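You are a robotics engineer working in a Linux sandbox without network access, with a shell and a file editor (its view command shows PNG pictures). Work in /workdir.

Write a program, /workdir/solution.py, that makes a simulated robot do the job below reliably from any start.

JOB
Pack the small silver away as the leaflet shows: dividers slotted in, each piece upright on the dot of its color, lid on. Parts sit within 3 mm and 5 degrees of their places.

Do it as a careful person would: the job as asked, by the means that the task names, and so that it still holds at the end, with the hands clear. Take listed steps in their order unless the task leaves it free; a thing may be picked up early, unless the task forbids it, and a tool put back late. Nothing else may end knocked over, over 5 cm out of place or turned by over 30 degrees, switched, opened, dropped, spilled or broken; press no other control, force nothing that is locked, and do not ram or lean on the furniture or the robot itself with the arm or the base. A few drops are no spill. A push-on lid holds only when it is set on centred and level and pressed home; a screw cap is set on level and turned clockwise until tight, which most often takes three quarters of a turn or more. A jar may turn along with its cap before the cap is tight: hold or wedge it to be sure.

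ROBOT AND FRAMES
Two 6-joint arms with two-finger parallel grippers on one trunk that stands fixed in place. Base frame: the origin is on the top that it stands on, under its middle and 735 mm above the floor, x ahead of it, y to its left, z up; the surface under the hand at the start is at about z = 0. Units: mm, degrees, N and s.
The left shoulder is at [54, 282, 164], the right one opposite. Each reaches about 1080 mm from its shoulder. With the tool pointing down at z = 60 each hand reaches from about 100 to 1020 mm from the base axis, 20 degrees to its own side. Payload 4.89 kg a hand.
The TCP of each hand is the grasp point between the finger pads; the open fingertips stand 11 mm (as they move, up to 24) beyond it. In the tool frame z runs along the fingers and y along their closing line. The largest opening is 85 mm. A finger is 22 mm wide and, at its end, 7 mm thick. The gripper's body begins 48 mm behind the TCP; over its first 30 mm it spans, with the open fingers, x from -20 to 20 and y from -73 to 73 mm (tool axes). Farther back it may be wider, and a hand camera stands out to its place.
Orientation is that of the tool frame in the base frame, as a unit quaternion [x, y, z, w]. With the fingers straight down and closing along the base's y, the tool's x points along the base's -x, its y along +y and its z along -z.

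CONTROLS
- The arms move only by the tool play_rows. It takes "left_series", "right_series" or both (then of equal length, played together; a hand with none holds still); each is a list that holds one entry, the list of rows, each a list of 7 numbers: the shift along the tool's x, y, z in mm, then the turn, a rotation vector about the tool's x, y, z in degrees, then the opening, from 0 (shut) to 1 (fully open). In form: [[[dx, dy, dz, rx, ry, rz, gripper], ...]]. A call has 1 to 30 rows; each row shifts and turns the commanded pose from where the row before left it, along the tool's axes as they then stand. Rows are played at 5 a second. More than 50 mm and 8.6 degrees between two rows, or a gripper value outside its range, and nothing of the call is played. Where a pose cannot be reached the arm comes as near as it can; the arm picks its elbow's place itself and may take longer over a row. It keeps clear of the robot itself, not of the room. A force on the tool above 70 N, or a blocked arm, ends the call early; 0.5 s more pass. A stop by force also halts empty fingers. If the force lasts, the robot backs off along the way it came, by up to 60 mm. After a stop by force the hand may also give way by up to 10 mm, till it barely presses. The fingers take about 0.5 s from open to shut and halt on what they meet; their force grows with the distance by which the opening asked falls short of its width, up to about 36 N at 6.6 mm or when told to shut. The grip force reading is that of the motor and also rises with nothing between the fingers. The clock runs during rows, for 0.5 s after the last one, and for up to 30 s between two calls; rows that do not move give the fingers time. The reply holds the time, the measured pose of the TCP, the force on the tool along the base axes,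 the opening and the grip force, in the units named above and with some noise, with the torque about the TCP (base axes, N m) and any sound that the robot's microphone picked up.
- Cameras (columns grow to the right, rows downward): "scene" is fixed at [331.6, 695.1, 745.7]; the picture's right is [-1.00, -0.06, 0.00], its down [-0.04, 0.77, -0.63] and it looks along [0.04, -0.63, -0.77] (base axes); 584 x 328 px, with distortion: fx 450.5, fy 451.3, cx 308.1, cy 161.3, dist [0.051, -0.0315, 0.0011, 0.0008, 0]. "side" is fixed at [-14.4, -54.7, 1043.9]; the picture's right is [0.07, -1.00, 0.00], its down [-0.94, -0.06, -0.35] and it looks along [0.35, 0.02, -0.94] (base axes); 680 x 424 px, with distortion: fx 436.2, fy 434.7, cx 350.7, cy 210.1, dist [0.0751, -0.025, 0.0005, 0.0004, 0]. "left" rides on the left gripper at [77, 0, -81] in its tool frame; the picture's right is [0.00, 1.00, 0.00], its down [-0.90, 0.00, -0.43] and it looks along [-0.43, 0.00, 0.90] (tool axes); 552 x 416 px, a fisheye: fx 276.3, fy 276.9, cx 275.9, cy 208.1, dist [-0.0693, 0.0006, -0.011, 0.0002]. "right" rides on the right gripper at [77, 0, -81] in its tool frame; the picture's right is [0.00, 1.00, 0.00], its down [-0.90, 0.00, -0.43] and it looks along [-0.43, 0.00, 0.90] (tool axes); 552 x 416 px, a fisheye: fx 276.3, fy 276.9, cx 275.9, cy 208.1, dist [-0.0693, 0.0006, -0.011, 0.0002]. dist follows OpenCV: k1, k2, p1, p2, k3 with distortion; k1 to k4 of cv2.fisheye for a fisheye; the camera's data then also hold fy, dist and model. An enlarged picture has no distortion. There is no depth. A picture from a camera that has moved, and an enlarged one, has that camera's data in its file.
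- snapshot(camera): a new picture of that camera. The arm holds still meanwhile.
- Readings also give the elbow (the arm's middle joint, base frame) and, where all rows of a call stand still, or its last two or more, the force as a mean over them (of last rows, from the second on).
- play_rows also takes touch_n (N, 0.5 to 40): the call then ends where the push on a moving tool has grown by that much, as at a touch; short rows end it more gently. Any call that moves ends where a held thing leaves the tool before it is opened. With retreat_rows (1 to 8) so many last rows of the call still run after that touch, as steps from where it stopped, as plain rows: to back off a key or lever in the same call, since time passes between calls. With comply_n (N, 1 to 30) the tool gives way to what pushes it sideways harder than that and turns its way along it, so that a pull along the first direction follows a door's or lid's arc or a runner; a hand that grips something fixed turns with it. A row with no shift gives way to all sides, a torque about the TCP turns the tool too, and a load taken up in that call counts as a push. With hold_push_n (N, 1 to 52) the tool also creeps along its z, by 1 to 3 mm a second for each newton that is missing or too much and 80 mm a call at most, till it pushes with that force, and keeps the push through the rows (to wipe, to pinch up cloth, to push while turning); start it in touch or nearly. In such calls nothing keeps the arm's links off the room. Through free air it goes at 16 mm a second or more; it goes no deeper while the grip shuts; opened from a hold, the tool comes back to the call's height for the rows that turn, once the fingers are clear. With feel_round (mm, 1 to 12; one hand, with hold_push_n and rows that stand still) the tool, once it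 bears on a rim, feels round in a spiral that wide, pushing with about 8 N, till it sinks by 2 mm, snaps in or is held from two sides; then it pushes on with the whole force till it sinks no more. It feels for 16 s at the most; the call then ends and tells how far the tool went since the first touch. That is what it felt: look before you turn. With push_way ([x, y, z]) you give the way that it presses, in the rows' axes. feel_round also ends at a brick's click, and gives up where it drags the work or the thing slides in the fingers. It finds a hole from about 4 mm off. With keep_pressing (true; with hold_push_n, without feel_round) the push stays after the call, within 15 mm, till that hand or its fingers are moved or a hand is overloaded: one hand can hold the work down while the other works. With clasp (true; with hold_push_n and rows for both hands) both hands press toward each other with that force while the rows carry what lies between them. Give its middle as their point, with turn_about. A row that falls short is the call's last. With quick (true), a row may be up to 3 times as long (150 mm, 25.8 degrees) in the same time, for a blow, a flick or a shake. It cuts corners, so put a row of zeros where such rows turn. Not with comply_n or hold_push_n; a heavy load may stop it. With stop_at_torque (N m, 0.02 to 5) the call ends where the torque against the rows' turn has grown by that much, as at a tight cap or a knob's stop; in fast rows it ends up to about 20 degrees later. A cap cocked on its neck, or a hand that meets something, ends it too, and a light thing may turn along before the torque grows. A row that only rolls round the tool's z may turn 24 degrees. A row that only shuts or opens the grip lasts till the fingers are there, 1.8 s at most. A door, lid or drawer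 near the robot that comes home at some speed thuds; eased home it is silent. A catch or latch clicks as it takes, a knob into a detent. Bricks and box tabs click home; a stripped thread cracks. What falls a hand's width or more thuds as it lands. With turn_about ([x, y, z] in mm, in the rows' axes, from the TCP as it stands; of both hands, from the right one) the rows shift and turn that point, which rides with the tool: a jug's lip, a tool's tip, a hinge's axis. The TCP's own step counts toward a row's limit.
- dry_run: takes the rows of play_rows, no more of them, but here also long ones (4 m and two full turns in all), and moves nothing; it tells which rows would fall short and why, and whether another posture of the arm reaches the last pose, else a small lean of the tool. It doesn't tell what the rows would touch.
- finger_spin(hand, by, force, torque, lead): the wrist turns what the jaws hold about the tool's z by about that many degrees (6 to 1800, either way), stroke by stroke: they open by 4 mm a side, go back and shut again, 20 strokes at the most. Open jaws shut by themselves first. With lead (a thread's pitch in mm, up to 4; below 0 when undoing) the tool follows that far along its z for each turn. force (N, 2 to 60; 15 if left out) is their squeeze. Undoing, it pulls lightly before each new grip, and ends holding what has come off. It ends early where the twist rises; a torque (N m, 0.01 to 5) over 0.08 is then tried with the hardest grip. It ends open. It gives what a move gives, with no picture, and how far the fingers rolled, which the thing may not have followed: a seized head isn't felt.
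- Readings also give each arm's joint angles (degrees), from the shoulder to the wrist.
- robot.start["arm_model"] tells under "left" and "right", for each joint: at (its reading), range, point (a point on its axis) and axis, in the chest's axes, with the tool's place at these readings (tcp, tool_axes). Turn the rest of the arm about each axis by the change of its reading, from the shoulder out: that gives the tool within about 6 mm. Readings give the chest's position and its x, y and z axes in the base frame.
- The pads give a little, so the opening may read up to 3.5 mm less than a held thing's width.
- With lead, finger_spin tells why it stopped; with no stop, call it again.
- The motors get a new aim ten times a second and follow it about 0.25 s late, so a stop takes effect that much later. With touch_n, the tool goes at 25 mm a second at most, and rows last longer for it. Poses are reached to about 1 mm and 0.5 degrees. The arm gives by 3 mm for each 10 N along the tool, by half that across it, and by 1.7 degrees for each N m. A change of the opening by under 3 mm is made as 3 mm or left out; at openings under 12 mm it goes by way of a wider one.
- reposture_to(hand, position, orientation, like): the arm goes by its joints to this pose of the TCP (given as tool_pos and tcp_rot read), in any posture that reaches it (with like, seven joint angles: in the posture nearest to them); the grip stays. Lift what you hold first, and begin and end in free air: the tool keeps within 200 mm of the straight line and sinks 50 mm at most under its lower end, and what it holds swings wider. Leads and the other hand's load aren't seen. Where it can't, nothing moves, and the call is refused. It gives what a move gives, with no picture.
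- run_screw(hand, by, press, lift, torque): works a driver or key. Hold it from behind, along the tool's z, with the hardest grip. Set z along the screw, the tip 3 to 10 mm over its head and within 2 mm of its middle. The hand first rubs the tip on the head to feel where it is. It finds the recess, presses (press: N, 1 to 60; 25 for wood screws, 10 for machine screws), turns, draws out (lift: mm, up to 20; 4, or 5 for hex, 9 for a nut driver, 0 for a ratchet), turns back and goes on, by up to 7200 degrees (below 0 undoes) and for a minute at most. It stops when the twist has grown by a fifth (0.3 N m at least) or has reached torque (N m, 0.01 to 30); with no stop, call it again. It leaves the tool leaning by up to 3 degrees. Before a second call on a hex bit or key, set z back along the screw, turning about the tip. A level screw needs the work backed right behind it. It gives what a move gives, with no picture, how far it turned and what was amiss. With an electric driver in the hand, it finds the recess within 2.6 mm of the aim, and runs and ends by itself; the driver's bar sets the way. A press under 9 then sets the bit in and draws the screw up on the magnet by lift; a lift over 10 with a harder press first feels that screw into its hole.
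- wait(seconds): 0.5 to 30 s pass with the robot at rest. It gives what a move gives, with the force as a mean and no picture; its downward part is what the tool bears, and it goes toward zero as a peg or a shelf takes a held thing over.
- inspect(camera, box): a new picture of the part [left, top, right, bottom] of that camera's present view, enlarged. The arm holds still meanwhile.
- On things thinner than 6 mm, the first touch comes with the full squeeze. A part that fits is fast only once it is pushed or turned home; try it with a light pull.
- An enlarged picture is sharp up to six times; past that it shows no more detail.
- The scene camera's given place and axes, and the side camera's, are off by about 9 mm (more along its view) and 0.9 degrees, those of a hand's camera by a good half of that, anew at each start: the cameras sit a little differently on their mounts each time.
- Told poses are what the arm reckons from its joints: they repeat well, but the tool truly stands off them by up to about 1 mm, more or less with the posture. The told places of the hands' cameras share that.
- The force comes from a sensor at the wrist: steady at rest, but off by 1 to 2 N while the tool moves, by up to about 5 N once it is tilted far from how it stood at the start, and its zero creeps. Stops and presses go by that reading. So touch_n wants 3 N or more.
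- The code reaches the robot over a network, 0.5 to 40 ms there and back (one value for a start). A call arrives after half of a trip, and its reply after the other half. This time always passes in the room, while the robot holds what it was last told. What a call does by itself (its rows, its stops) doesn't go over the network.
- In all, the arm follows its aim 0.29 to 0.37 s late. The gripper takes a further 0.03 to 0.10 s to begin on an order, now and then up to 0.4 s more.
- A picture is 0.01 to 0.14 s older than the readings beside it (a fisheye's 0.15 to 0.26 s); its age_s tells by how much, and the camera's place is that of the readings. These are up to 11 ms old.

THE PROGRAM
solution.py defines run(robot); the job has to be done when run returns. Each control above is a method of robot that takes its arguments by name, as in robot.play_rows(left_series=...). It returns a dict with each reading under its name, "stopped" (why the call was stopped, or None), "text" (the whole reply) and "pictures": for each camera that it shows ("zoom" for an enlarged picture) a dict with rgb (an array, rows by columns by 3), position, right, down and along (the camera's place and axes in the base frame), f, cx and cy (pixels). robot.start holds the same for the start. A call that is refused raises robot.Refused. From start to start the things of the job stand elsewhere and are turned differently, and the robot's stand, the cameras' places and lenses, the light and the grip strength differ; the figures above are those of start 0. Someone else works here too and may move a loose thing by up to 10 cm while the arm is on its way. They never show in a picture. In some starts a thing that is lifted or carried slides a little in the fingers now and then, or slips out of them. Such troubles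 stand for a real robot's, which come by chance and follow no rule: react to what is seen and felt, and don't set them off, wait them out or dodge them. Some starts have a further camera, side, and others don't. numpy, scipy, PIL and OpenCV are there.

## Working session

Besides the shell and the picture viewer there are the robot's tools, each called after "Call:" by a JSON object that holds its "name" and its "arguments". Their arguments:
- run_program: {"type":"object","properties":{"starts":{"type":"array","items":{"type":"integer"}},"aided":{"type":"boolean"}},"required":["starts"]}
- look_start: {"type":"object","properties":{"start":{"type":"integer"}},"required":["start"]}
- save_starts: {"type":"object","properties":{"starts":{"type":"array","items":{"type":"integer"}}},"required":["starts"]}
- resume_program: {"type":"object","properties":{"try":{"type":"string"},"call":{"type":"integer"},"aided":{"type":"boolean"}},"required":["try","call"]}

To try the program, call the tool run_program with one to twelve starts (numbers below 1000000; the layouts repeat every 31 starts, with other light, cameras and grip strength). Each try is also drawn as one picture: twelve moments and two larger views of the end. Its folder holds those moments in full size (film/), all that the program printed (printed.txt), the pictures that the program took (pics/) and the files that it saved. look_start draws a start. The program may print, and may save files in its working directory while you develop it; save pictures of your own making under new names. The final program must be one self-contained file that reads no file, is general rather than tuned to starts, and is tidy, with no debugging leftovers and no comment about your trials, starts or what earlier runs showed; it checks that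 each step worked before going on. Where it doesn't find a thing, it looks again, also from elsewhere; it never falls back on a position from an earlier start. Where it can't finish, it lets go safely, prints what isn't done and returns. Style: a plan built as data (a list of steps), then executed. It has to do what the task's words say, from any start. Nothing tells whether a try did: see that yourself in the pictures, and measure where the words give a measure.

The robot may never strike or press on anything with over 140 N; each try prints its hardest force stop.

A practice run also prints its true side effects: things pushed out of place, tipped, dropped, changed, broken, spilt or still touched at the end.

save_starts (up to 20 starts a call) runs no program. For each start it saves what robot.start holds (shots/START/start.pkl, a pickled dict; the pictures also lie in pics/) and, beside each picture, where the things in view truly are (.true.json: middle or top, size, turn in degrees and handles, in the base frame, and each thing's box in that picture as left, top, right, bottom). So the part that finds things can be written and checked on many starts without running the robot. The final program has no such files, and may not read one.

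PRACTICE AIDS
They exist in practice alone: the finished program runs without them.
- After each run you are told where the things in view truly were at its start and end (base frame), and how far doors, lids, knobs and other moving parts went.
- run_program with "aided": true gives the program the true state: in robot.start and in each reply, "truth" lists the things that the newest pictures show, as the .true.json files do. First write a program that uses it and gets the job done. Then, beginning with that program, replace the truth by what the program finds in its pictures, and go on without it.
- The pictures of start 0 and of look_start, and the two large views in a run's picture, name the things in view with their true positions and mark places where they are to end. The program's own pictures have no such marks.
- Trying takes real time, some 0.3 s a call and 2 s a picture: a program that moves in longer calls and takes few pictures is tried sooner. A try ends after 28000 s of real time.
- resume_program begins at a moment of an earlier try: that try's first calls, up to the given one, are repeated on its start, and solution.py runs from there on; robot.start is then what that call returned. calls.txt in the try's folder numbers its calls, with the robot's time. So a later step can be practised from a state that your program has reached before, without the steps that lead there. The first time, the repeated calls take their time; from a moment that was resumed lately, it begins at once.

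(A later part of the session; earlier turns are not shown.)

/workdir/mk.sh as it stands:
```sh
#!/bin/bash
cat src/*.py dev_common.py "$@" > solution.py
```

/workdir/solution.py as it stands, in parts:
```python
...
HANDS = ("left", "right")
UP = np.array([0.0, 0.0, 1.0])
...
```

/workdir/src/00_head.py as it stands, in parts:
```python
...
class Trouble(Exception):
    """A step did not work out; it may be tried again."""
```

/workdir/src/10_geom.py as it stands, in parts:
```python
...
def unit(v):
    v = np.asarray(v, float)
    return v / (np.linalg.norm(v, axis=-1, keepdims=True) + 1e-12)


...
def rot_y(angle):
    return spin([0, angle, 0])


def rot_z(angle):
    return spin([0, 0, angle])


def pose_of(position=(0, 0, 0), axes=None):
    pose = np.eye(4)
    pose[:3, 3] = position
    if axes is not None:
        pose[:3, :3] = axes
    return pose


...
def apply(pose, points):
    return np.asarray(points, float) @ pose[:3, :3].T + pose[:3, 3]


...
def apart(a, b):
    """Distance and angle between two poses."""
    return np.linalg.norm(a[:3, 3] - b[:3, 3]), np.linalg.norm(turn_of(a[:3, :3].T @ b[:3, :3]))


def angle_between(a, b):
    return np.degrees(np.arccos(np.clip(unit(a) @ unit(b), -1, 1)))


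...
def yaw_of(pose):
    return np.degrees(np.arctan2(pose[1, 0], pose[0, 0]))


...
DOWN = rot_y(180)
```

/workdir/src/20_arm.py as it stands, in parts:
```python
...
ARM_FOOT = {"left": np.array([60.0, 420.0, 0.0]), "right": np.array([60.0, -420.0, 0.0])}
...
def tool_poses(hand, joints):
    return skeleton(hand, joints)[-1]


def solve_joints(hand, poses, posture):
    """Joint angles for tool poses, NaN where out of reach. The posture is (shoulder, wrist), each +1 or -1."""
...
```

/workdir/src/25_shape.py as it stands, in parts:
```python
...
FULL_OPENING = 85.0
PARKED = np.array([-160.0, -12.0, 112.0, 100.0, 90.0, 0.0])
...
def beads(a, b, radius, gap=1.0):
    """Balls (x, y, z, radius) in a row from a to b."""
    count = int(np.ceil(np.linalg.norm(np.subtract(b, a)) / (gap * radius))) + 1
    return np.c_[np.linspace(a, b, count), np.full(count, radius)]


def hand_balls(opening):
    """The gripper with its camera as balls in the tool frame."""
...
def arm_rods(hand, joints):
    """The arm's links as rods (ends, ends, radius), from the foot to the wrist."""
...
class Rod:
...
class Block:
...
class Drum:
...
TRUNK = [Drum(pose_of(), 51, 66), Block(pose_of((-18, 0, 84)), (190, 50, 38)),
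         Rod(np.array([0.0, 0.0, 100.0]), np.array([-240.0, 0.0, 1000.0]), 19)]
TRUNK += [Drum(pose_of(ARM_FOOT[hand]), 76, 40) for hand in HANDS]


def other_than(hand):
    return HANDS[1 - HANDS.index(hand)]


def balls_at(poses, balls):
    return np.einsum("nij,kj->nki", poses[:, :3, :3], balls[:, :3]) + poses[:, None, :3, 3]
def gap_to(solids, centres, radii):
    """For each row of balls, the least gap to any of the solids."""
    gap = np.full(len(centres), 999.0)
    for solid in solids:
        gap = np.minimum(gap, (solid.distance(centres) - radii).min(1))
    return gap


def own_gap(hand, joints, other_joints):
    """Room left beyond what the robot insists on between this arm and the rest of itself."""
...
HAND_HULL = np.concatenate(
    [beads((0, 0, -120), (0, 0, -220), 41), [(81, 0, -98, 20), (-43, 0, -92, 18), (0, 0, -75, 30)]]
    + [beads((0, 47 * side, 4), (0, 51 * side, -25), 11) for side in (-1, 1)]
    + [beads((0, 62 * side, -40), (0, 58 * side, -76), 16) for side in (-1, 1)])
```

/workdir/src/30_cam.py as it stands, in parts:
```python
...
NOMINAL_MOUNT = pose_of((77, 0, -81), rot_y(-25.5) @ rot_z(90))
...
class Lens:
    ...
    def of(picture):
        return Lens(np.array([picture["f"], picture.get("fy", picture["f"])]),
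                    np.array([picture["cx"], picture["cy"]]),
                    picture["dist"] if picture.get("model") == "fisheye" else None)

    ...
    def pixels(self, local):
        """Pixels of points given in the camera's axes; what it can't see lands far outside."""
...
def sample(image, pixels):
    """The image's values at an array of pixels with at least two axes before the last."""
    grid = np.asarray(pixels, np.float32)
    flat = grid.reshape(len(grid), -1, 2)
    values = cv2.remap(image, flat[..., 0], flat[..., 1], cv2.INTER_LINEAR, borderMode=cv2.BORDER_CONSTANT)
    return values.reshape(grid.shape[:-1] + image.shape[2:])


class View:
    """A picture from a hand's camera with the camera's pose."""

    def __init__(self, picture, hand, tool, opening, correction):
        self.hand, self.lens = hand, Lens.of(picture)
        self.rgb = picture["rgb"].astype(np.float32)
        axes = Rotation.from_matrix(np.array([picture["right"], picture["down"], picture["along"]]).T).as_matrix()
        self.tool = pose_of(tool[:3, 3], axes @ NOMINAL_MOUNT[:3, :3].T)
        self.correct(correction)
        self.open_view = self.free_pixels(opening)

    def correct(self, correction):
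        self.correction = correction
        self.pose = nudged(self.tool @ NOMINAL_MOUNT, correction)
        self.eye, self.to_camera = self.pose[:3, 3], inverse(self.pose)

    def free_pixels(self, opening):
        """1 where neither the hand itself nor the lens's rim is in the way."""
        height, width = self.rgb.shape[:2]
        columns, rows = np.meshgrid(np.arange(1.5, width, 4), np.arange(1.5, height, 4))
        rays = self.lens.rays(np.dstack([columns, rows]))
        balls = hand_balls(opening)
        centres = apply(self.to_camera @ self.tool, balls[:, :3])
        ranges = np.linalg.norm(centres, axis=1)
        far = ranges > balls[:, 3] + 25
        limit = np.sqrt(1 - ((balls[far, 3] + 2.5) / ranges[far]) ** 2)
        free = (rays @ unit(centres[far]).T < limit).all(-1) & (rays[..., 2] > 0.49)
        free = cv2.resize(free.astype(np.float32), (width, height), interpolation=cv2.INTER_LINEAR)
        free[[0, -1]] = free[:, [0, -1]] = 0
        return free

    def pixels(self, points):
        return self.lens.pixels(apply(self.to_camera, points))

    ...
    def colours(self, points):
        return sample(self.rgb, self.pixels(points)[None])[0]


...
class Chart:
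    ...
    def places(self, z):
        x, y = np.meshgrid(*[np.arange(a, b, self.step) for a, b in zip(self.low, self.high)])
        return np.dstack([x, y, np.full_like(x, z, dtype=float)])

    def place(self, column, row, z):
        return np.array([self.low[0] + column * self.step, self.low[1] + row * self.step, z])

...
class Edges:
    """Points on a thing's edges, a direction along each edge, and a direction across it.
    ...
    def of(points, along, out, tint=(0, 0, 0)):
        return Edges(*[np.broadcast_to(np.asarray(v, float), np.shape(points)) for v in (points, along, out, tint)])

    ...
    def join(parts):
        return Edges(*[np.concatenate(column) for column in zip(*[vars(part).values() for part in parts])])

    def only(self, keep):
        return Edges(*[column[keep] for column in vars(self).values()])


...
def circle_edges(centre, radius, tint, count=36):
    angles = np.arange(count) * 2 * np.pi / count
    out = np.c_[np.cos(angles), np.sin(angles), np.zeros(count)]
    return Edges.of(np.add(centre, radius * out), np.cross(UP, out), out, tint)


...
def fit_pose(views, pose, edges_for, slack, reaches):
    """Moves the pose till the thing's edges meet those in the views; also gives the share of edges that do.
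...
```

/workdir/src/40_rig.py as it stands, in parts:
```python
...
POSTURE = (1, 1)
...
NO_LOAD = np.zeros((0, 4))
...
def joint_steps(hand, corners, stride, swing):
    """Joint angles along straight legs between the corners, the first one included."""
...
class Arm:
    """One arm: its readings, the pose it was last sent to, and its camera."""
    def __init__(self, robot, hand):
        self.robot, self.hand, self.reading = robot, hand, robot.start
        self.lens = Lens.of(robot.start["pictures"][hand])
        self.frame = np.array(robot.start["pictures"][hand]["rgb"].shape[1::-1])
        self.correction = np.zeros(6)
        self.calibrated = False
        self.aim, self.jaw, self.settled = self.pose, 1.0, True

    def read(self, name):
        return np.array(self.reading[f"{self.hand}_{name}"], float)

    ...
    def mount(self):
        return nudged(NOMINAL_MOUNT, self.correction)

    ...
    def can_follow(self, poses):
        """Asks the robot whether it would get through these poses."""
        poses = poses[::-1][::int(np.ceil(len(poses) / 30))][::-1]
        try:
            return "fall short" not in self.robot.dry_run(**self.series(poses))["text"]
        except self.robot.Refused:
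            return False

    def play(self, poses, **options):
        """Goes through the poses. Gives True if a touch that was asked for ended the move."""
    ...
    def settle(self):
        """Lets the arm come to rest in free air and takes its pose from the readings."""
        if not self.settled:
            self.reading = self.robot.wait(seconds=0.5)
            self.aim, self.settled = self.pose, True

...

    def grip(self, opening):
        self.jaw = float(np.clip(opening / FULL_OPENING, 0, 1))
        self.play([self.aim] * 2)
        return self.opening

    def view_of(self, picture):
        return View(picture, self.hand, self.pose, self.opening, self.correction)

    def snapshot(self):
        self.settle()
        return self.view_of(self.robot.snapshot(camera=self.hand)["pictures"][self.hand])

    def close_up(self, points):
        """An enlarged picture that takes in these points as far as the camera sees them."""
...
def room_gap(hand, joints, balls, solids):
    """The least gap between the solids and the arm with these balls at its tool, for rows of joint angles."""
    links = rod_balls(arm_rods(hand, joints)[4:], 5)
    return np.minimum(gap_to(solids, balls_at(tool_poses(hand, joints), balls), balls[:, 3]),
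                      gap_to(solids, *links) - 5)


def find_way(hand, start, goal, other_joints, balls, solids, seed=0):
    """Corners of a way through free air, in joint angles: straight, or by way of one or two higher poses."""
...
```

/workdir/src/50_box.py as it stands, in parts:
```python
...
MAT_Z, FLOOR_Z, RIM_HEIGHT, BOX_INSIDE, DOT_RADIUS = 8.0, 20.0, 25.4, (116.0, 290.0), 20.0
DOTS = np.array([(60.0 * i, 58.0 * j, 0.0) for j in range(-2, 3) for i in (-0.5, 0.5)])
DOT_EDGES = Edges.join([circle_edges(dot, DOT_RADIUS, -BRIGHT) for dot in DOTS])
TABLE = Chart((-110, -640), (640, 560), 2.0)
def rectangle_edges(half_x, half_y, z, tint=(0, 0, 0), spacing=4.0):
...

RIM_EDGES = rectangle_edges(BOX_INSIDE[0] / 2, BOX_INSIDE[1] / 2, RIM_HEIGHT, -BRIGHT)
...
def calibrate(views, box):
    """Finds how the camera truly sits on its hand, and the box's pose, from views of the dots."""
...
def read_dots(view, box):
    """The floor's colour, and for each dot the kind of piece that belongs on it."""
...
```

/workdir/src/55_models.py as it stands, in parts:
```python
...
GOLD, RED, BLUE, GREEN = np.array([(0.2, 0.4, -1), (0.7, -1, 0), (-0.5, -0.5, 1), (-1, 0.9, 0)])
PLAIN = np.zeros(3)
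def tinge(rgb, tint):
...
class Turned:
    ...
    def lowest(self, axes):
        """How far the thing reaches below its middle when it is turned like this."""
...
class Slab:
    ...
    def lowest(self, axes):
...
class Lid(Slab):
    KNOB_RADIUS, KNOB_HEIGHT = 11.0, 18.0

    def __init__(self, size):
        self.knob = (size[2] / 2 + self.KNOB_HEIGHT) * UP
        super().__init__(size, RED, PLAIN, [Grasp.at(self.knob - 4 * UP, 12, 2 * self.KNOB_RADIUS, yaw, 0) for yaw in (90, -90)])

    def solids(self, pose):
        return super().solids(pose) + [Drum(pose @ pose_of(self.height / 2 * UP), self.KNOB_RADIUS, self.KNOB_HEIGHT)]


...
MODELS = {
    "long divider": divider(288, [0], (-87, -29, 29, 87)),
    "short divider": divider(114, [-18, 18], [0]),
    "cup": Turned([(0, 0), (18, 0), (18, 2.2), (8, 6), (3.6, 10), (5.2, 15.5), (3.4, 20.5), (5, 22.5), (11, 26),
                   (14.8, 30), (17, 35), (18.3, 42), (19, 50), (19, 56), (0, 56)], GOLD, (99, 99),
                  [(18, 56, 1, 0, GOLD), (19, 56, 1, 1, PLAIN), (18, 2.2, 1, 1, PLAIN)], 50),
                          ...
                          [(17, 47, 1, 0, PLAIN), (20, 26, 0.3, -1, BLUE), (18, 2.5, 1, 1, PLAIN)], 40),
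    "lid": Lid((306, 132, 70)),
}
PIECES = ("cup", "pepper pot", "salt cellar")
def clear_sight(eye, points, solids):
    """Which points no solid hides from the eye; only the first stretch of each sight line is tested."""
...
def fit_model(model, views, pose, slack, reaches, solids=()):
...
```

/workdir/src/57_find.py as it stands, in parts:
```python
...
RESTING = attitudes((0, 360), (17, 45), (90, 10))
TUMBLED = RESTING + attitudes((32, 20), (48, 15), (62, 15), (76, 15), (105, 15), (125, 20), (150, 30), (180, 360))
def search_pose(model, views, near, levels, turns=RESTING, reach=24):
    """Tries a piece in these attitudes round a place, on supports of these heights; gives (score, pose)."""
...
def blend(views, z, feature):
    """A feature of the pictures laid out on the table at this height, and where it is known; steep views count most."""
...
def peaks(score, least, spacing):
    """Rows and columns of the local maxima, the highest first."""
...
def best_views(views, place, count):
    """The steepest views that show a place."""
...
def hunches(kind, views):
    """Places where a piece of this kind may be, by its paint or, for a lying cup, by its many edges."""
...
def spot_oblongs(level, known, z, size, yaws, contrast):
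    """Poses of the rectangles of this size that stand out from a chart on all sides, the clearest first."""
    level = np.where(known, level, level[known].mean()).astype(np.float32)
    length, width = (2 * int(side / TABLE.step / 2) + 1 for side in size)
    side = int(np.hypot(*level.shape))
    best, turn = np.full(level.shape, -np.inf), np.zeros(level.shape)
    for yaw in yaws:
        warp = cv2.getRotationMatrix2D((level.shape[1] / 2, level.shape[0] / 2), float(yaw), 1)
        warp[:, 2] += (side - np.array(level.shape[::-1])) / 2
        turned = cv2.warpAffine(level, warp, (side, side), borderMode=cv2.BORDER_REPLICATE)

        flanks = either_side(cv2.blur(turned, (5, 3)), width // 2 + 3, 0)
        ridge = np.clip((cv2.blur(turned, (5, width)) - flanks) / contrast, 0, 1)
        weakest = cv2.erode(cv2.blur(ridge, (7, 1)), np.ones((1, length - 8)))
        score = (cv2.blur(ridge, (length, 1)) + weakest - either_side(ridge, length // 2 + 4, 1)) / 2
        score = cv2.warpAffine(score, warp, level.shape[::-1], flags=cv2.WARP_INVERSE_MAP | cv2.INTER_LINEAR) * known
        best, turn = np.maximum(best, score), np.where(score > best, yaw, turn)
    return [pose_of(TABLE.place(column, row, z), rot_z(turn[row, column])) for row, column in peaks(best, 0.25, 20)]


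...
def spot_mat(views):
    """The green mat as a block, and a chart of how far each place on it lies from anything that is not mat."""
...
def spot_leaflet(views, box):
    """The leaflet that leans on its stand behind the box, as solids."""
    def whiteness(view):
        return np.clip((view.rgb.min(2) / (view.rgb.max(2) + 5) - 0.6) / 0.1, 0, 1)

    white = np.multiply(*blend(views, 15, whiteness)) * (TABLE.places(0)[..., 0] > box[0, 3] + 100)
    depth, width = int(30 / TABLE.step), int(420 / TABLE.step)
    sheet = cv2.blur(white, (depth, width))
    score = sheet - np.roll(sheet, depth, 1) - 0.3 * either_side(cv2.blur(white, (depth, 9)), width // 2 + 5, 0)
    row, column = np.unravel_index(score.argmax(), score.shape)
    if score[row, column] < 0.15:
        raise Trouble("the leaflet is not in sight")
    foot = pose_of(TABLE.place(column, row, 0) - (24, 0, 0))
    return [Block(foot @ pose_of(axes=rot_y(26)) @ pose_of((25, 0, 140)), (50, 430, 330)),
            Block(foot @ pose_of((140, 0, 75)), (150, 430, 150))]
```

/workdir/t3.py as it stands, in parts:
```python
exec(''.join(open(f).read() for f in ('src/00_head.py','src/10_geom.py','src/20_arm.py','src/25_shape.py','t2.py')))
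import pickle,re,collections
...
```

View /workdir/tmp/a.png

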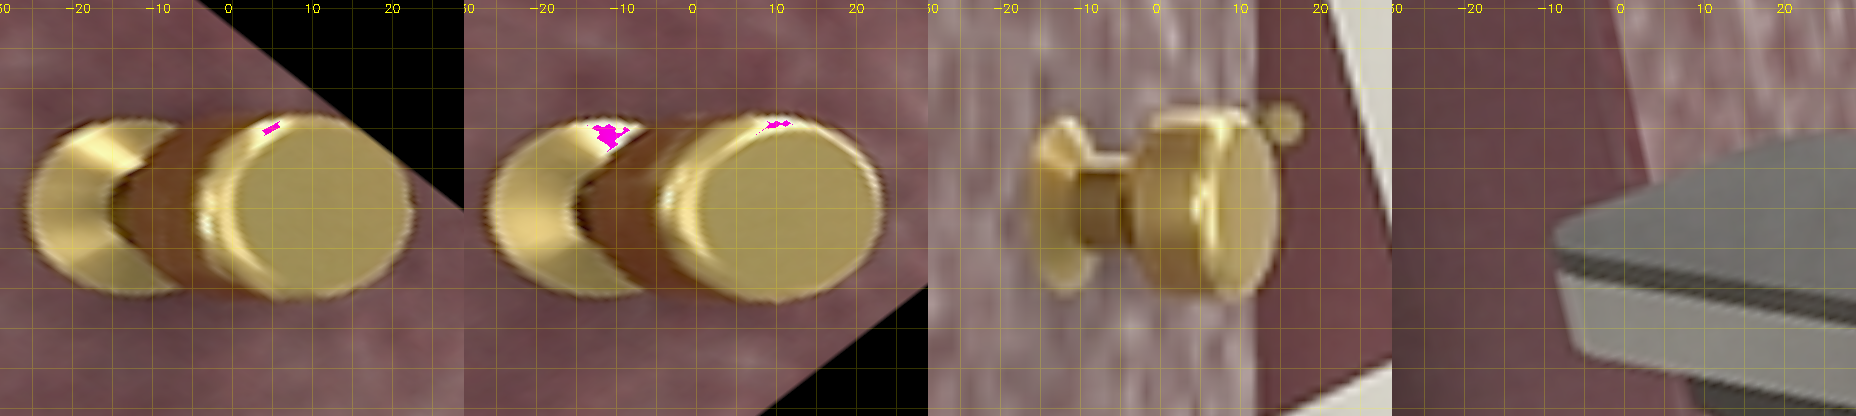

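```bash
cd /workdir && python - <<'E'
s=open('src/55_models.py').read()
s=s.replace("11.0, 18.0","12.0, 24.0").replace("Lid((306, 132, 70))","Lid((306, 132, 64))").replace("self.knob - 4 * UP, 12,","self.knob - 5 * UP, 13,")
open('src/55_models.py','w').write(s)
s=open('src/57_find.py').read()
s=s.replace("    white = np.multiply(*blend(views, 15, whiteness)) * (TABLE.places(0)[..., 0] > box[0, 3] + 100)\n","    beyond = TABLE.places(0) - box[:3, 3]\n    white = np.multiply(*blend(views, 15, whiteness)) * (beyond[..., 0] > 100) * (np.abs(beyond[..., 1]) < 400)\n").replace("- (24, 0, 0))","- (17, 0, 0))")
open('src/57_find.py','w').write(s)

s=open('src/30_cam.py').read()
a=s.index('class View:'); b=s.index('    def correct(')
s=s[:a]+'''class View:
    """A picture from a hand's camera with the camera's pose. `in_the_way` holds the robot's parts as balls."""

    def __init__(self, picture, hand, tool, correction, balance, in_the_way):
        self.hand, self.lens = hand, Lens.of(picture)
        self.rgb = (picture["rgb"] * balance).astype(np.float32)
        axes = Rotation.from_matrix(np.array([picture["right"], picture["down"], picture["along"]]).T).as_matrix()
        self.tool = pose_of(tool[:3, 3], axes @ NOMINAL_MOUNT[:3, :3].T)
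        self.correct(correction)
        self.open_view = self.free_pixels(in_the_way)

'''+s[b:]
s=s.replace('''    def free_pixels(self, opening):
        """1 where neither the hand itself nor the lens's rim is in the way."""''','''    def free_pixels(self, balls):
        """1 where neither the robot itself nor the lens's rim is in the way."""''')
s=s.replace('''        balls = hand_balls(opening)
        centres = apply(self.to_camera @ self.tool, balls[:, :3])
''','''        centres = apply(self.to_camera, balls[:, :3])
''')
open('src/30_cam.py','w').write(s)

s=open('src/25_shape.py').read()
s=s.replace('''TRUNK += [Drum(pose_of(ARM_FOOT[hand]), 76, 40) for hand in HANDS]
''','''TRUNK += [Drum(pose_of(ARM_FOOT[hand]), 76, 40) for hand in HANDS]
TRUNK_BALLS = np.concatenate([beads((-90, 0, 84), (55, 0, 84), 30), [(0, 0, 30, 52)], beads(TRUNK[2].a, TRUNK[2].b, 21)]
                             + [[(*ARM_FOOT[hand], 76)] for hand in HANDS])


def placed(pose, balls):
    return np.c_[apply(pose, balls[:, :3]), balls[:, 3]]
''')
open('src/25_shape.py','w').write(s)

s=open('src/40_rig.py').read()
s=s.replace('''        self.correction = np.zeros(6)
        self.calibrated = False
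        self.aim, self.jaw, self.settled = self.pose, 1.0, True
''','''        self.correction, self.balance, self.other = np.zeros(6), np.ones(3), None
        self.aim, self.jaw, self.settled = self.pose, 1.0, True
        self.outlook = View(robot.start["pictures"][hand], hand, self.pose, self.correction, self.balance,
                            placed(self.pose, hand_balls(FULL_OPENING))).open_view
''')
s=s.replace('''        return View(picture, self.hand, self.pose, self.opening, self.correction)
''','''        links = [beads(a[0], b[0], radius + 6) for arm in (self, self.other)
                 for a, b, radius in arm_rods(arm.hand, arm.joints)]
        parts = np.concatenate([placed(self.pose, hand_balls(self.opening)), TRUNK_BALLS, *links])
        return View(picture, self.hand, self.pose, self.correction, self.balance, parts)
''')
s=s.replace('''    def grip(self, opening):
        self.jaw = float(np.clip(opening / FULL_OPENING, 0, 1))
''','''    def set_jaw(self, opening):
        """The opening for the moves to come."""
        self.jaw = float(np.clip(opening / FULL_OPENING, 0, 1))

    def grip(self, opening):
        self.set_jaw(opening)
''')
open('src/40_rig.py','w').write(s)
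E
cat > src/60_cell.py <<'E'
# ---------------------------------------------------------------- the work place

COUNTS = {"lid": 1, "long divider": 1, "short divider": 4, "salt cellar": 2, "pepper pot": 2, "cup": 6}
CLUTTER_TOP = 84.0
TABLE_TOP = Block(pose_of((300, 0, -50)), (1400, 1800, 100))
CLUTTER = Block(pose_of((300, 0, 0)), (1400, 1800, 2 * CLUTTER_TOP))
UNSEEN_BACK = [Block(pose_of((660, 0, 140)), (340, 900, 280))]
BOX_PARTS = [Block(pose_of((0, 0, -6)), (132, 306, 12))]
BOX_PARTS += [Block(pose_of((60 * s, 0, RIM_HEIGHT / 2)), (4, 298, RIM_HEIGHT)) for s in (-1, 1)]
BOX_PARTS += [Block(pose_of((0, 147 * s, RIM_HEIGHT / 2)), (124, 4, RIM_HEIGHT)) for s in (-1, 1)]
TOOL_TURNS = np.array([rot_z(yaw) @ rot_y(tilt) @ DOWN for yaw in range(0, 360, 30) for tilt in (0, 22, -18)])
SURVEY_SPOTS = {"left": [(320, 400), (320, 230), (130, 200), (480, 130), (110, -90), (110, -280), (260, -400)],
                "right": [(150, 40), (330, 0), (480, -100), (300, -200), (500, -380), (330, -480), (130, 330)]}
CALIBRATION_VIEWS = [(0, 0, 0, 230), (0, 0, 20, 300), (0, 70, 0, 300), (0, 150, 0, 230), (130, 0, 15, 260),
                     (0, 0, -20, 200), (-130, 0, 15, 260), (0, -70, 0, 300), (0, -150, 0, 230)]


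@dataclass(eq=False)
class Thing:
    kind: str
    pose: np.ndarray
    home: np.ndarray = None
    """Its place in the box's frame, once it is packed."""

    @property
    def model(self):
        return MODELS[self.kind]

    @property
    def centre(self):
        return self.pose[:3, 3]

    @property
    def tilt(self):
        return angle_between(self.pose[:3, 2], UP)

    def solids(self):
        return self.model.solids(self.pose)

    def corners(self, margin):
        """Points round the thing for a picture to take in."""
        points = self.model.balls[:, :3]
        low, high = points.min(0) - margin, points.max(0) + margin
        return apply(self.pose, list(itertools.product(*np.linspace(low, high, 3).T)))


def levelled(pose):
    """The same pose of a round piece, rolled about its axis till its y is level."""
    axis = pose[:3, 2]
    return pose_of(pose[:3, 3], rot_z(np.degrees(np.arctan2(axis[1], axis[0]))) @ rot_y(angle_between(axis, UP)))


class Cell:
    """The two arms and what is known of the table. One arm works while the other is parked."""

    def __init__(self, robot):
        self.arms = {hand: Arm(robot, hand) for hand in HANDS}
        for hand in HANDS:
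            self.arms[hand].other = self.arms[other_than(hand)]
        self.hand, self.boxes, self.dot_kinds, self.things = None, {}, None, []
        self.leaflet, self.mat, self.bare_mat = UNSEEN_BACK, None, None
        self.random = np.random.default_rng(1)

    @property
    def arm(self):
        return self.arms[self.hand]

    @property
    def box(self):
        """The box's pose as the working arm finds it."""
        return self.boxes[self.hand] if self.hand in self.boxes else next(iter(self.boxes.values()))

    def hands(self):
        return sorted(HANDS, key=lambda hand: hand != self.hand)

    def solids(self, without=None):
        parts = [Block(self.box @ part.pose, part.size) for part in BOX_PARTS] if self.boxes else []
        return TRUNK + self.leaflet + parts + [s for thing in self.things if thing is not without for s in thing.solids()]

    def high_solids(self, without=None):
        """What is in the way of moves above the table's clutter."""
        tall = [thing for thing in self.things if thing is not without
                and thing.centre[2] + thing.model.lowest(thing.pose[:3, :3]) > CLUTTER_TOP - 2 or thing.kind == "lid"]
        return [CLUTTER] + TRUNK + self.leaflet + [s for thing in tall if thing is not without for s in thing.solids()]

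    # ------------------------------------------------------------ getting about

    def swing(self, arm, joints, load=NO_LOAD, without=None, stride=42):
        """Takes an arm through free air to these joint angles."""
        arm.settle()
        balls = np.r_[hand_balls(arm.jaw * FULL_OPENING), hand_balls(arm.opening), load]
        for seed in range(5):
            way = find_way(arm.hand, arm.joints, joints, arm.other.joints, balls, self.high_solids(without), seed)
            if way is None:
                continue
            steps = joint_steps(arm.hand, way, stride, 7.5)
            poses = list(tool_poses(arm.hand, steps)[1:])
            tight = own_gap(arm.hand, steps, arm.other.joints).min() < 25
            if not tight or arm.can_follow(poses):
                arm.play(poses)
                return
        raise Trouble(f"no way for the {arm.hand} arm")

    def use(self, hand):
        """Parks the other arm, so that this one has the whole table."""
        other = self.arms[other_than(hand)]
        if np.abs(other.joints - PARKED).max() > 3:
            self.swing(other, PARKED)
            other.settle()
        self.hand = hand
        return self.arm

    def travel(self, pose, **options):
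        joints = solve_joints(self.hand, pose, POSTURE)[0]
        if np.isnan(joints).any():
            raise Trouble(f"the {self.hand} arm does not reach that far")
        self.swing(self.arm, joints, **options)
        self.arm.settle()
        if apart(self.arm.pose, pose)[0] > 8:
            raise Trouble(f"the {self.hand} arm did not get to its pose")

    def reachable(self, hand, poses):
        """Joint angles for these poses, and which of them the open hand may take up in free air."""
        joints = solve_joints(hand, poses, POSTURE)
        fine = ~np.isnan(joints).any(1) & (np.abs(joints[:, 4] - 90) < 65)
        fine[fine] = own_gap(hand, joints[fine], PARKED) > 4
        fine[fine] = room_gap(hand, joints[fine], HAND_HULL, self.high_solids()) > 14
        return joints, fine

    # ------------------------------------------------------------ looking

    def viewpoints(self, hand, points, distance, slants, without):
        """Tool poses that show these points: poses, joint angles, directions to the camera, and how much is hidden."""
        arm, centre = self.arms[hand], points.mean(0)
        start = self.random.uniform(0, 30)
        ways = np.array([rot_z(start + yaw) @ rot_y(slant) @ UP for slant in slants for yaw in range(0, 360, 30 if slant else 360)])
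        ways, turns = np.repeat(ways, len(TOOL_TURNS), 0), np.tile(TOOL_TURNS, (len(ways), 1, 1))
        eyes = centre + distance * ways
        poses = np.tile(np.eye(4), (len(ways), 1, 1))
        poses[:, :3, :3], poses[:, :3, 3] = turns, eyes - turns @ arm.mount[:3, 3]
        local = np.einsum("nki,nij->nkj", np.r_[[centre], points] - eyes[:, None], turns @ arm.mount[:3, :3])
        hidden = 1 - sample(arm.outlook, arm.lens.pixels(local)).mean(1)
        joints, fine = self.reachable(hand, poses)
        fine &= (unit(local[:, 0])[:, 2] > 0.85) & (hidden < 0.5)
        poses, joints, ways, eyes, hidden = (column[fine] for column in (poses, joints, ways, eyes, hidden))
        sight = centre + np.linspace(0.1, 0.85, 16)[:, None] * (eyes - centre)[:, None]
        own = [Rod(a[:, None], b[:, None], radius) for a, b, radius in arm_rods(hand, joints)[:6]]
        hidden += np.clip(1 - gap_to(own + TRUNK + self.leaflet, sight, 0) / 40, 0, 2)
        hidden += np.clip(1 - gap_to(self.solids(without), sight, 0) / 18, 0, 1) / 2
        return poses, joints, ways, hidden

    def look(self, points, distance, slants, count, without=None, hands=None, zoom=True):
        """Pictures of these points from directions that lie well apart."""
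        options = {}
        for hand in hands or self.hands():
            options[hand] = self.viewpoints(hand, points, distance, slants, without)
            ways = options[hand][2][options[hand][3] < 0.4]
            if len(ways) and (count == 1 or (ways @ ways.T).min() < 0.8):
                break
        else:
            hand = max(options, key=lambda hand: (options[hand][3] < 1).sum())
        poses, joints, ways, hidden = options[hand]
        arm, views, left = self.use(hand) if len(poses) else None, [], np.ones(len(poses), bool)
        while len(views) < count and left.any():
            cost = 5 * hidden + np.abs(joints - arm.joints).max(1) / 150
            for view in views:
                cost += 4 * np.maximum(ways @ unit(view.eye - points.mean(0)) - 0.55, 0)
            choice = np.flatnonzero(left)[cost[left].argmin()]
            left[choice] = False
            arm.set_jaw(FULL_OPENING)
            self.travel(poses[choice])
            views.append(arm.close_up(points) if zoom else arm.snapshot())
        return views

    def overlook(self, spot, distance=370, hands=None):
        """A wide picture from above a spot of the table, in a list; an empty list if no arm gets there."""
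        ring = circle_edges((*spot, 20), 150, PLAIN, 12).points
        return self.look(ring, distance, (0, 14), 1, hands=hands, zoom=False)

    def survey(self, hand, jitter=0):
        return [view for spot in SURVEY_SPOTS[hand]
                for view in self.overlook(spot + self.random.uniform(-jitter, jitter, 2), hands=[hand])]

    def learn_camera(self, hand):
        """Finds the box, and from its dots how the hand's camera sits and sees colours."""
        arm, box = self.use(hand), self.box if self.boxes else None
        for spot in itertools.product((280, 180, 380), (0, 150, -150)):
            if box is None:
                box = next(map(spot_box, self.overlook(spot, hands=[hand])), None)
        if box is None:
            raise Trouble("the box is not in sight")
        corners, views = apply(box, rectangle_edges(70, 150, 0).points), []
        for along, yaw, tilt, distance in CALIBRATION_VIEWS:
            axes = rot_z(yaw + self.random.uniform(-4, 4)) @ rot_y(tilt) @ DOWN
            eye = apply(box, (0, along, 0)) - distance * axes @ rot_y(-10) @ UP
            pose = pose_of(eye - axes @ NOMINAL_MOUNT[:3, 3], axes)
            if self.reachable(hand, pose[None])[1][0]:
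                self.travel(pose)
                views.append(arm.close_up(corners))
        arm.correction, self.boxes[hand] = calibrate(views, box)
        floor, self.dot_kinds = read_dots(views[0], self.box)
        arm.balance = arm.balance * FLOOR_COLOUR / FLOOR_COLOUR.mean() * floor.mean() / floor
        if any(self.dot_kinds.count(kind) != COUNTS[kind] for kind in PIECES):
            raise Trouble("the dots' colours are not clear")

    def box_in(self, view, without):
        """The box's pose as this view shows it, which takes out the small errors of the arm's present posture."""
        edges = Edges.join([DOT_EDGES, RIM_EDGES])
        edges = edges.only(clear_sight(view.eye, apply(self.box, edges.points), self.solids(without)[len(TRUNK):]))
        pose, share = fit_pose([view], self.box, lambda *_: edges, (1, 1, 0, 0, 0, 0.1), (1.8, 1.2))
        return pose if share > 0.4 and apart(pose, self.box)[0] < 2.5 else self.box

    # ------------------------------------------------------------ keeping track of the things

    def levels_at(self, place):
        """Heights of what a thing near this place may rest on."""
        ground = np.array([*place[:2], MAT_Z])
        if Block(self.box, (*BOX_INSIDE, 99)).distance(ground) < 0:
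            return FLOOR_Z, FLOOR_Z + MODELS["long divider"].height
        if any(thing.kind == "lid" and thing.solids()[0].distance(ground + 30 * UP) < 0 for thing in self.things):
            return MAT_Z + MODELS["lid"].height,
        inside = Block(self.mat.pose, (*self.mat.size[:2], 999)).distance(ground)
        return (0, MAT_Z) if abs(inside) < 45 else (MAT_Z,) if inside < 0 else (0,)

    def taken(self, place, without=None):
        return gap_to(self.solids(without), np.array([[place]]), 0)[0] < 6

    def candidates(self, kind, views):
        """Things of this kind that the views may show, the likeliest first, each with whether it is beyond doubt."""
        model, found = MODELS[kind], []
        if kind in PIECES:
            for near in hunches(kind, views):
                showing = best_views(views, near, 3)
                if showing and not self.taken(near) and not any(
                        score > 0.3 and np.linalg.norm((pose[:3, 3] - near)[:2]) < 24 for score, pose in found):
                    found.append(search_pose(model, showing, near, self.levels_at(near)))
            found.sort(key=lambda entry: -entry[0])
            return [(Thing(kind, pose), score > 0.33) for score, pose in found if score > 0.07]
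        top, feature = MAT_Z + model.height, (lambda view: tinge(view.rgb, RED)) if kind == "lid" else lightness
        yaws = np.arange(-180, 0, 400 / model.size[0])
        poses = spot_oblongs(*blend(views, top, feature), top - model.height / 2, model.size[:2], yaws, 0.3)
        return [(Thing(kind, pose), score > 0.6) for score, pose in poses[:12]]

    def measure(self, thing, views):
        """Refits a thing near its supposed pose; gives False if the views do not show it there."""
        model, solids = thing.model, self.solids(thing)
        if thing.kind not in PIECES:
            pose, share = fit_model(model, views, thing.pose, (5, 5, 0.5, 0, 0, 3), (6, 3, 1.5, 1), solids)
            if share > 0.5:
                thing.pose = pose
            return share > 0.5
        levels = self.levels_at(thing.centre)
        for turns, enough in ((RESTING, 0.5), (TUMBLED, 0.36)):
            score, pose = search_pose(model, views, thing.centre, levels, turns)
            pose, share = fit_model(model, views, pose, (4, 4, 4, 8, 8, 0), (2.5, 1.5, 1, 0.8), solids)
            if score > 0.12 and share > enough and not self.taken(pose[:3, 3], thing):
                break
        else:
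            return False
        if angle_between(pose[:3, 2], UP) < 4:
            level = min(levels, key=lambda level: abs(level + model.height / 2 - pose[2, 3]))
            pose = pose_of((*pose[:2, 3], level + model.height / 2))
            pose, _ = fit_model(model, views, pose, (4, 4, 0, 0, 0, 0), (1.5, 0.8), solids)
        thing.pose = levelled(pose)
        return True

    def examine(self, thing, hands=None):
        """Looks closely at a thing from two sides; gives False if it is not there."""
        distance = max(215, 1.6 * thing.model.radius)
        views = self.look(thing.corners(16), distance, (22, 34), 2, thing, hands)
        return bool(views) and self.measure(thing, views)

    def missing(self):
        return [kind for kind, count in COUNTS.items() if sum(thing.kind == kind for thing in self.things) < count]

    def take_stock(self, views):
        """Adds the things that are not accounted for, as far as these views show them."""
        for kind in self.missing():
            doubts = 0
            for thing, sure in self.candidates(kind, views):
                if kind not in self.missing() or doubts > 4:
                    break
                if self.taken(thing.centre):
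                    continue
                if sure or self.examine(thing):
                    self.things.append(thing)
                else:
                    doubts += 1

    def find_missing(self, near=None):
        """Looks round a place, then over the whole table, till every thing is accounted for."""
        if near is not None and self.missing():
            ring = circle_edges((*near[:2], 20), 120, PLAIN, 12).points
            self.take_stock(self.look(ring, 300, (0, 14, 24), 3, zoom=False))
        for jitter in (20, 70):
            if self.missing():
                self.take_stock([view for hand in self.hands() for view in self.survey(hand, jitter)])
        if self.missing():
            raise Trouble("not found: " + ", ".join(self.missing()))

    def lose(self, thing):
        """Forgets where a thing was and looks for it."""
        self.things.remove(thing)
        self.find_missing(thing.centre)

    def get_to_know(self):
        views = []
        for hand in HANDS:
            if hand not in self.boxes:
                self.learn_camera(hand)
            views += self.survey(hand, 10)
        self.mat, self.bare_mat = spot_mat(views)
        self.leaflet = spot_leaflet(views, self.box)
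        self.take_stock(views)
        self.find_missing()


E
python - <<'E'
s=open('/workdir/src/57_find.py').read()
s=s.replace("    return [pose_of(TABLE.place(column, row, z), rot_z(turn[row, column])) for row, column in peaks(best, 0.25, 20)]","    return [(best[row, column], pose_of(TABLE.place(column, row, z), rot_z(turn[row, column])))\n            for row, column in peaks(best, 0.25, 20)]").replace('"""Poses of the rectangles of this size that stand out from a chart on all sides, the clearest first."""','"""The rectangles of this size that stand out from a chart on all sides, as (score, pose), the clearest first."""')
open('/workdir/src/57_find.py','w').write(s)
s=open('/workdir/src/50_box.py').read()
s=s.replace("DOTS = np","FLOOR_COLOUR = np.array([200, 190, 165])\nDOTS = np",1)
open('/workdir/src/50_box.py','w').write(s)
E
cat > dev_common.py <<'E'
import pickle, time
np.set_printoptions(precision=2,suppress=True,linewidth=170)
def pack(v):
    return dict(hand=v.hand,tool=v.tool,corr=v.correction,lens=(v.lens.focal,v.lens.centre,v.lens.fisheye),jpg=cv2.imencode('.jpg',np.clip(v.rgb,0,255).astype(np.uint8),[cv2.IMWRITE_JPEG_QUALITY,97,cv2.IMWRITE_JPEG_SAMPLING_FACTOR,cv2.IMWRITE_JPEG_SAMPLING_FACTOR_444])[1],fr=cv2.imencode('.png',(v.open_view*255).astype(np.uint8))[1])
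def unpack(d,corr=None):
    if corr is None: corr=d.get('corr',np.zeros(6))
    v=View.__new__(View); v.hand=d['hand']; v.tool=d['tool']; v.lens=Lens(*d['lens'])
    v.rgb=(d['rgb'] if 'rgb' in d else cv2.imdecode(d['jpg'],1)).astype(np.float32); v.open_view=(d['free'] if 'free' in d else cv2.imdecode(d['fr'],0)).astype(np.float32)/255; v.correct(corr); return v
NAME={'cordial cup':'cup','pepper pot':'pepper pot','salt cellar':'salt cellar','storage box lid':'lid','long divider':'long divider','short divider':'short divider'}
E
cat > t6.py <<'E'
def run(robot):
    c=Cell(robot); t0=time.time()
    ts=c.take_stock; k=[0]
    def take(views):
        pickle.dump(dict(views=[pack(v) for v in views],boxes=c.boxes),open(f'stock{k[0]}.pkl','wb')); k[0]+=1
        print('stock',len(views),'%.0f'%(time.time()-t0)); ts(views)
    c.take_stock=take
    ex=c.examine
    def exa(t,h=None):
        p=t.centre.copy(); r=ex(t,h); print('examine',t.kind,p,r,t.centre,'%.1f'%t.tilt,c.hand); return r
    c.examine=exa
    c.get_to_know()
    print(c.boxes['left'][:3,3],yaw_of(c.boxes['left']),c.boxes['right'][:3,3],yaw_of(c.boxes['right']),c.dot_kinds,c.leaflet[1].pose[:3,3],'%.0f'%(time.time()-t0))
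    for t in c.things: print(t.kind,t.centre,'%.1f %.1f'%(t.tilt,yaw_of(t.pose)))
E
./mk.sh t6.py
```

```text
(no output)
```

Call:
{"name": "run_program", "arguments": {"starts": [12]}}

```text
start 12: the program crashed; ended at 78 s after 56 calls; force stops 0; side effects: none; picture: runs/011_start12/film.png
truly, at the start (base frame, mm): long divider middle [315.0, 257.0, 23.0], turned 0.0 degrees; short divider middle [240.0, 317.0, 23.0], turned 0.0 degrees; short divider middle [240.0, 377.0, 23.0], turned 0.0 degrees; short divider middle [390.0, 317.0, 23.0], turned 0.0 degrees; short divider middle [390.0, 377.0, 23.0], turned 0.0 degrees; salt cellar middle [232.0, -212.0, 32.0], turned -2.0 degrees; cordial cup middle [112.0, 159.0, 28.0], turned 69.0 degrees; cordial cup middle [527.0, -252.0, 19.0], turned 87.0 degrees; cordial cup middle [351.0, -158.0, 36.0], turned -90.0 degrees; pepper pot middle [229.0, -141.0, 36.0], turned 6.0 degrees; pepper pot middle [458.0, -305.0, 36.0], turned -156.0 degrees; cordial cup middle [116.0, -282.0, 18.0], turned -95.0 degrees; cordial cup middle [168.0, -347.0, 36.0], turned 22.0 degrees; cordial cup middle [116.0, -159.0, 19.0], turned -87.0 degrees; salt cellar middle [429.0, -158.0, 32.0], turned -90.0 degrees; storage box lid middle [403.0, 47.0, 52.0], turned -90.0 degrees
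truly, at the end (base frame, mm): long divider middle [315.0, 257.0, 23.0], turned 0.0 degrees; short divider middle [240.0, 317.0, 23.0], turned 0.0 degrees; short divider middle [240.0, 377.0, 23.0], turned 0.0 degrees; short divider middle [390.0, 317.0, 23.0], turned 0.0 degrees; short divider middle [390.0, 377.0, 23.0], turned 0.0 degrees; salt cellar middle [232.0, -212.0, 32.0], turned -2.0 degrees; cordial cup middle [112.0, 159.0, 28.0], turned 69.0 degrees; cordial cup middle [527.0, -252.0, 19.0], turned 87.0 degrees; cordial cup middle [351.0, -158.0, 36.0], turned -90.0 degrees; pepper pot middle [229.0, -141.0, 36.0], turned 6.0 degrees; pepper pot middle [458.0, -305.0, 36.0], turned -156.0 degrees; cordial cup middle [116.0, -282.0, 18.0], turned -95.0 degrees; cordial cup middle [168.0, -347.0, 36.0], turned 22.0 degrees; cordial cup middle [116.0, -159.0, 19.0], turned -87.0 degrees; salt cellar middle [429.0, -158.0, 32.0], turned -90.0 degrees; storage box lid middle [403.0, 47.0, 52.0], turned -90.0 degrees
Traceback (most recent call last):
  File "solution.py", line 1500, in run
    c.get_to_know()
    ~~~~~~~~~~~~~^^
  File "solution.py", line 1472, in get_to_know
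    self.learn_camera(hand)
    ~~~~~~~~~~~~~~~~~^^^^^^
  File "solution.py", line 1348, in learn_camera
    arm, box = self.use(hand), self.box if self.boxes else None
               ~~~~~~~~^^^^^^
  File "solution.py", line 1270, in use
    self.swing(other, PARKED)
    ~~~~~~~~~~^^^^^^^^^^^^^^^
  File "solution.py", line 1255, in swing
    way = find_way(arm.hand, arm.joints, joints, arm.other.joints, balls, self.high_solids(without), seed)
  File "solution.py", line 715, in find_way
    from_start += [stop] * early
                  ~~~~~~~^~~~~~~
TypeError: can't multiply sequence by non-int of type 'numpy.bool'
```

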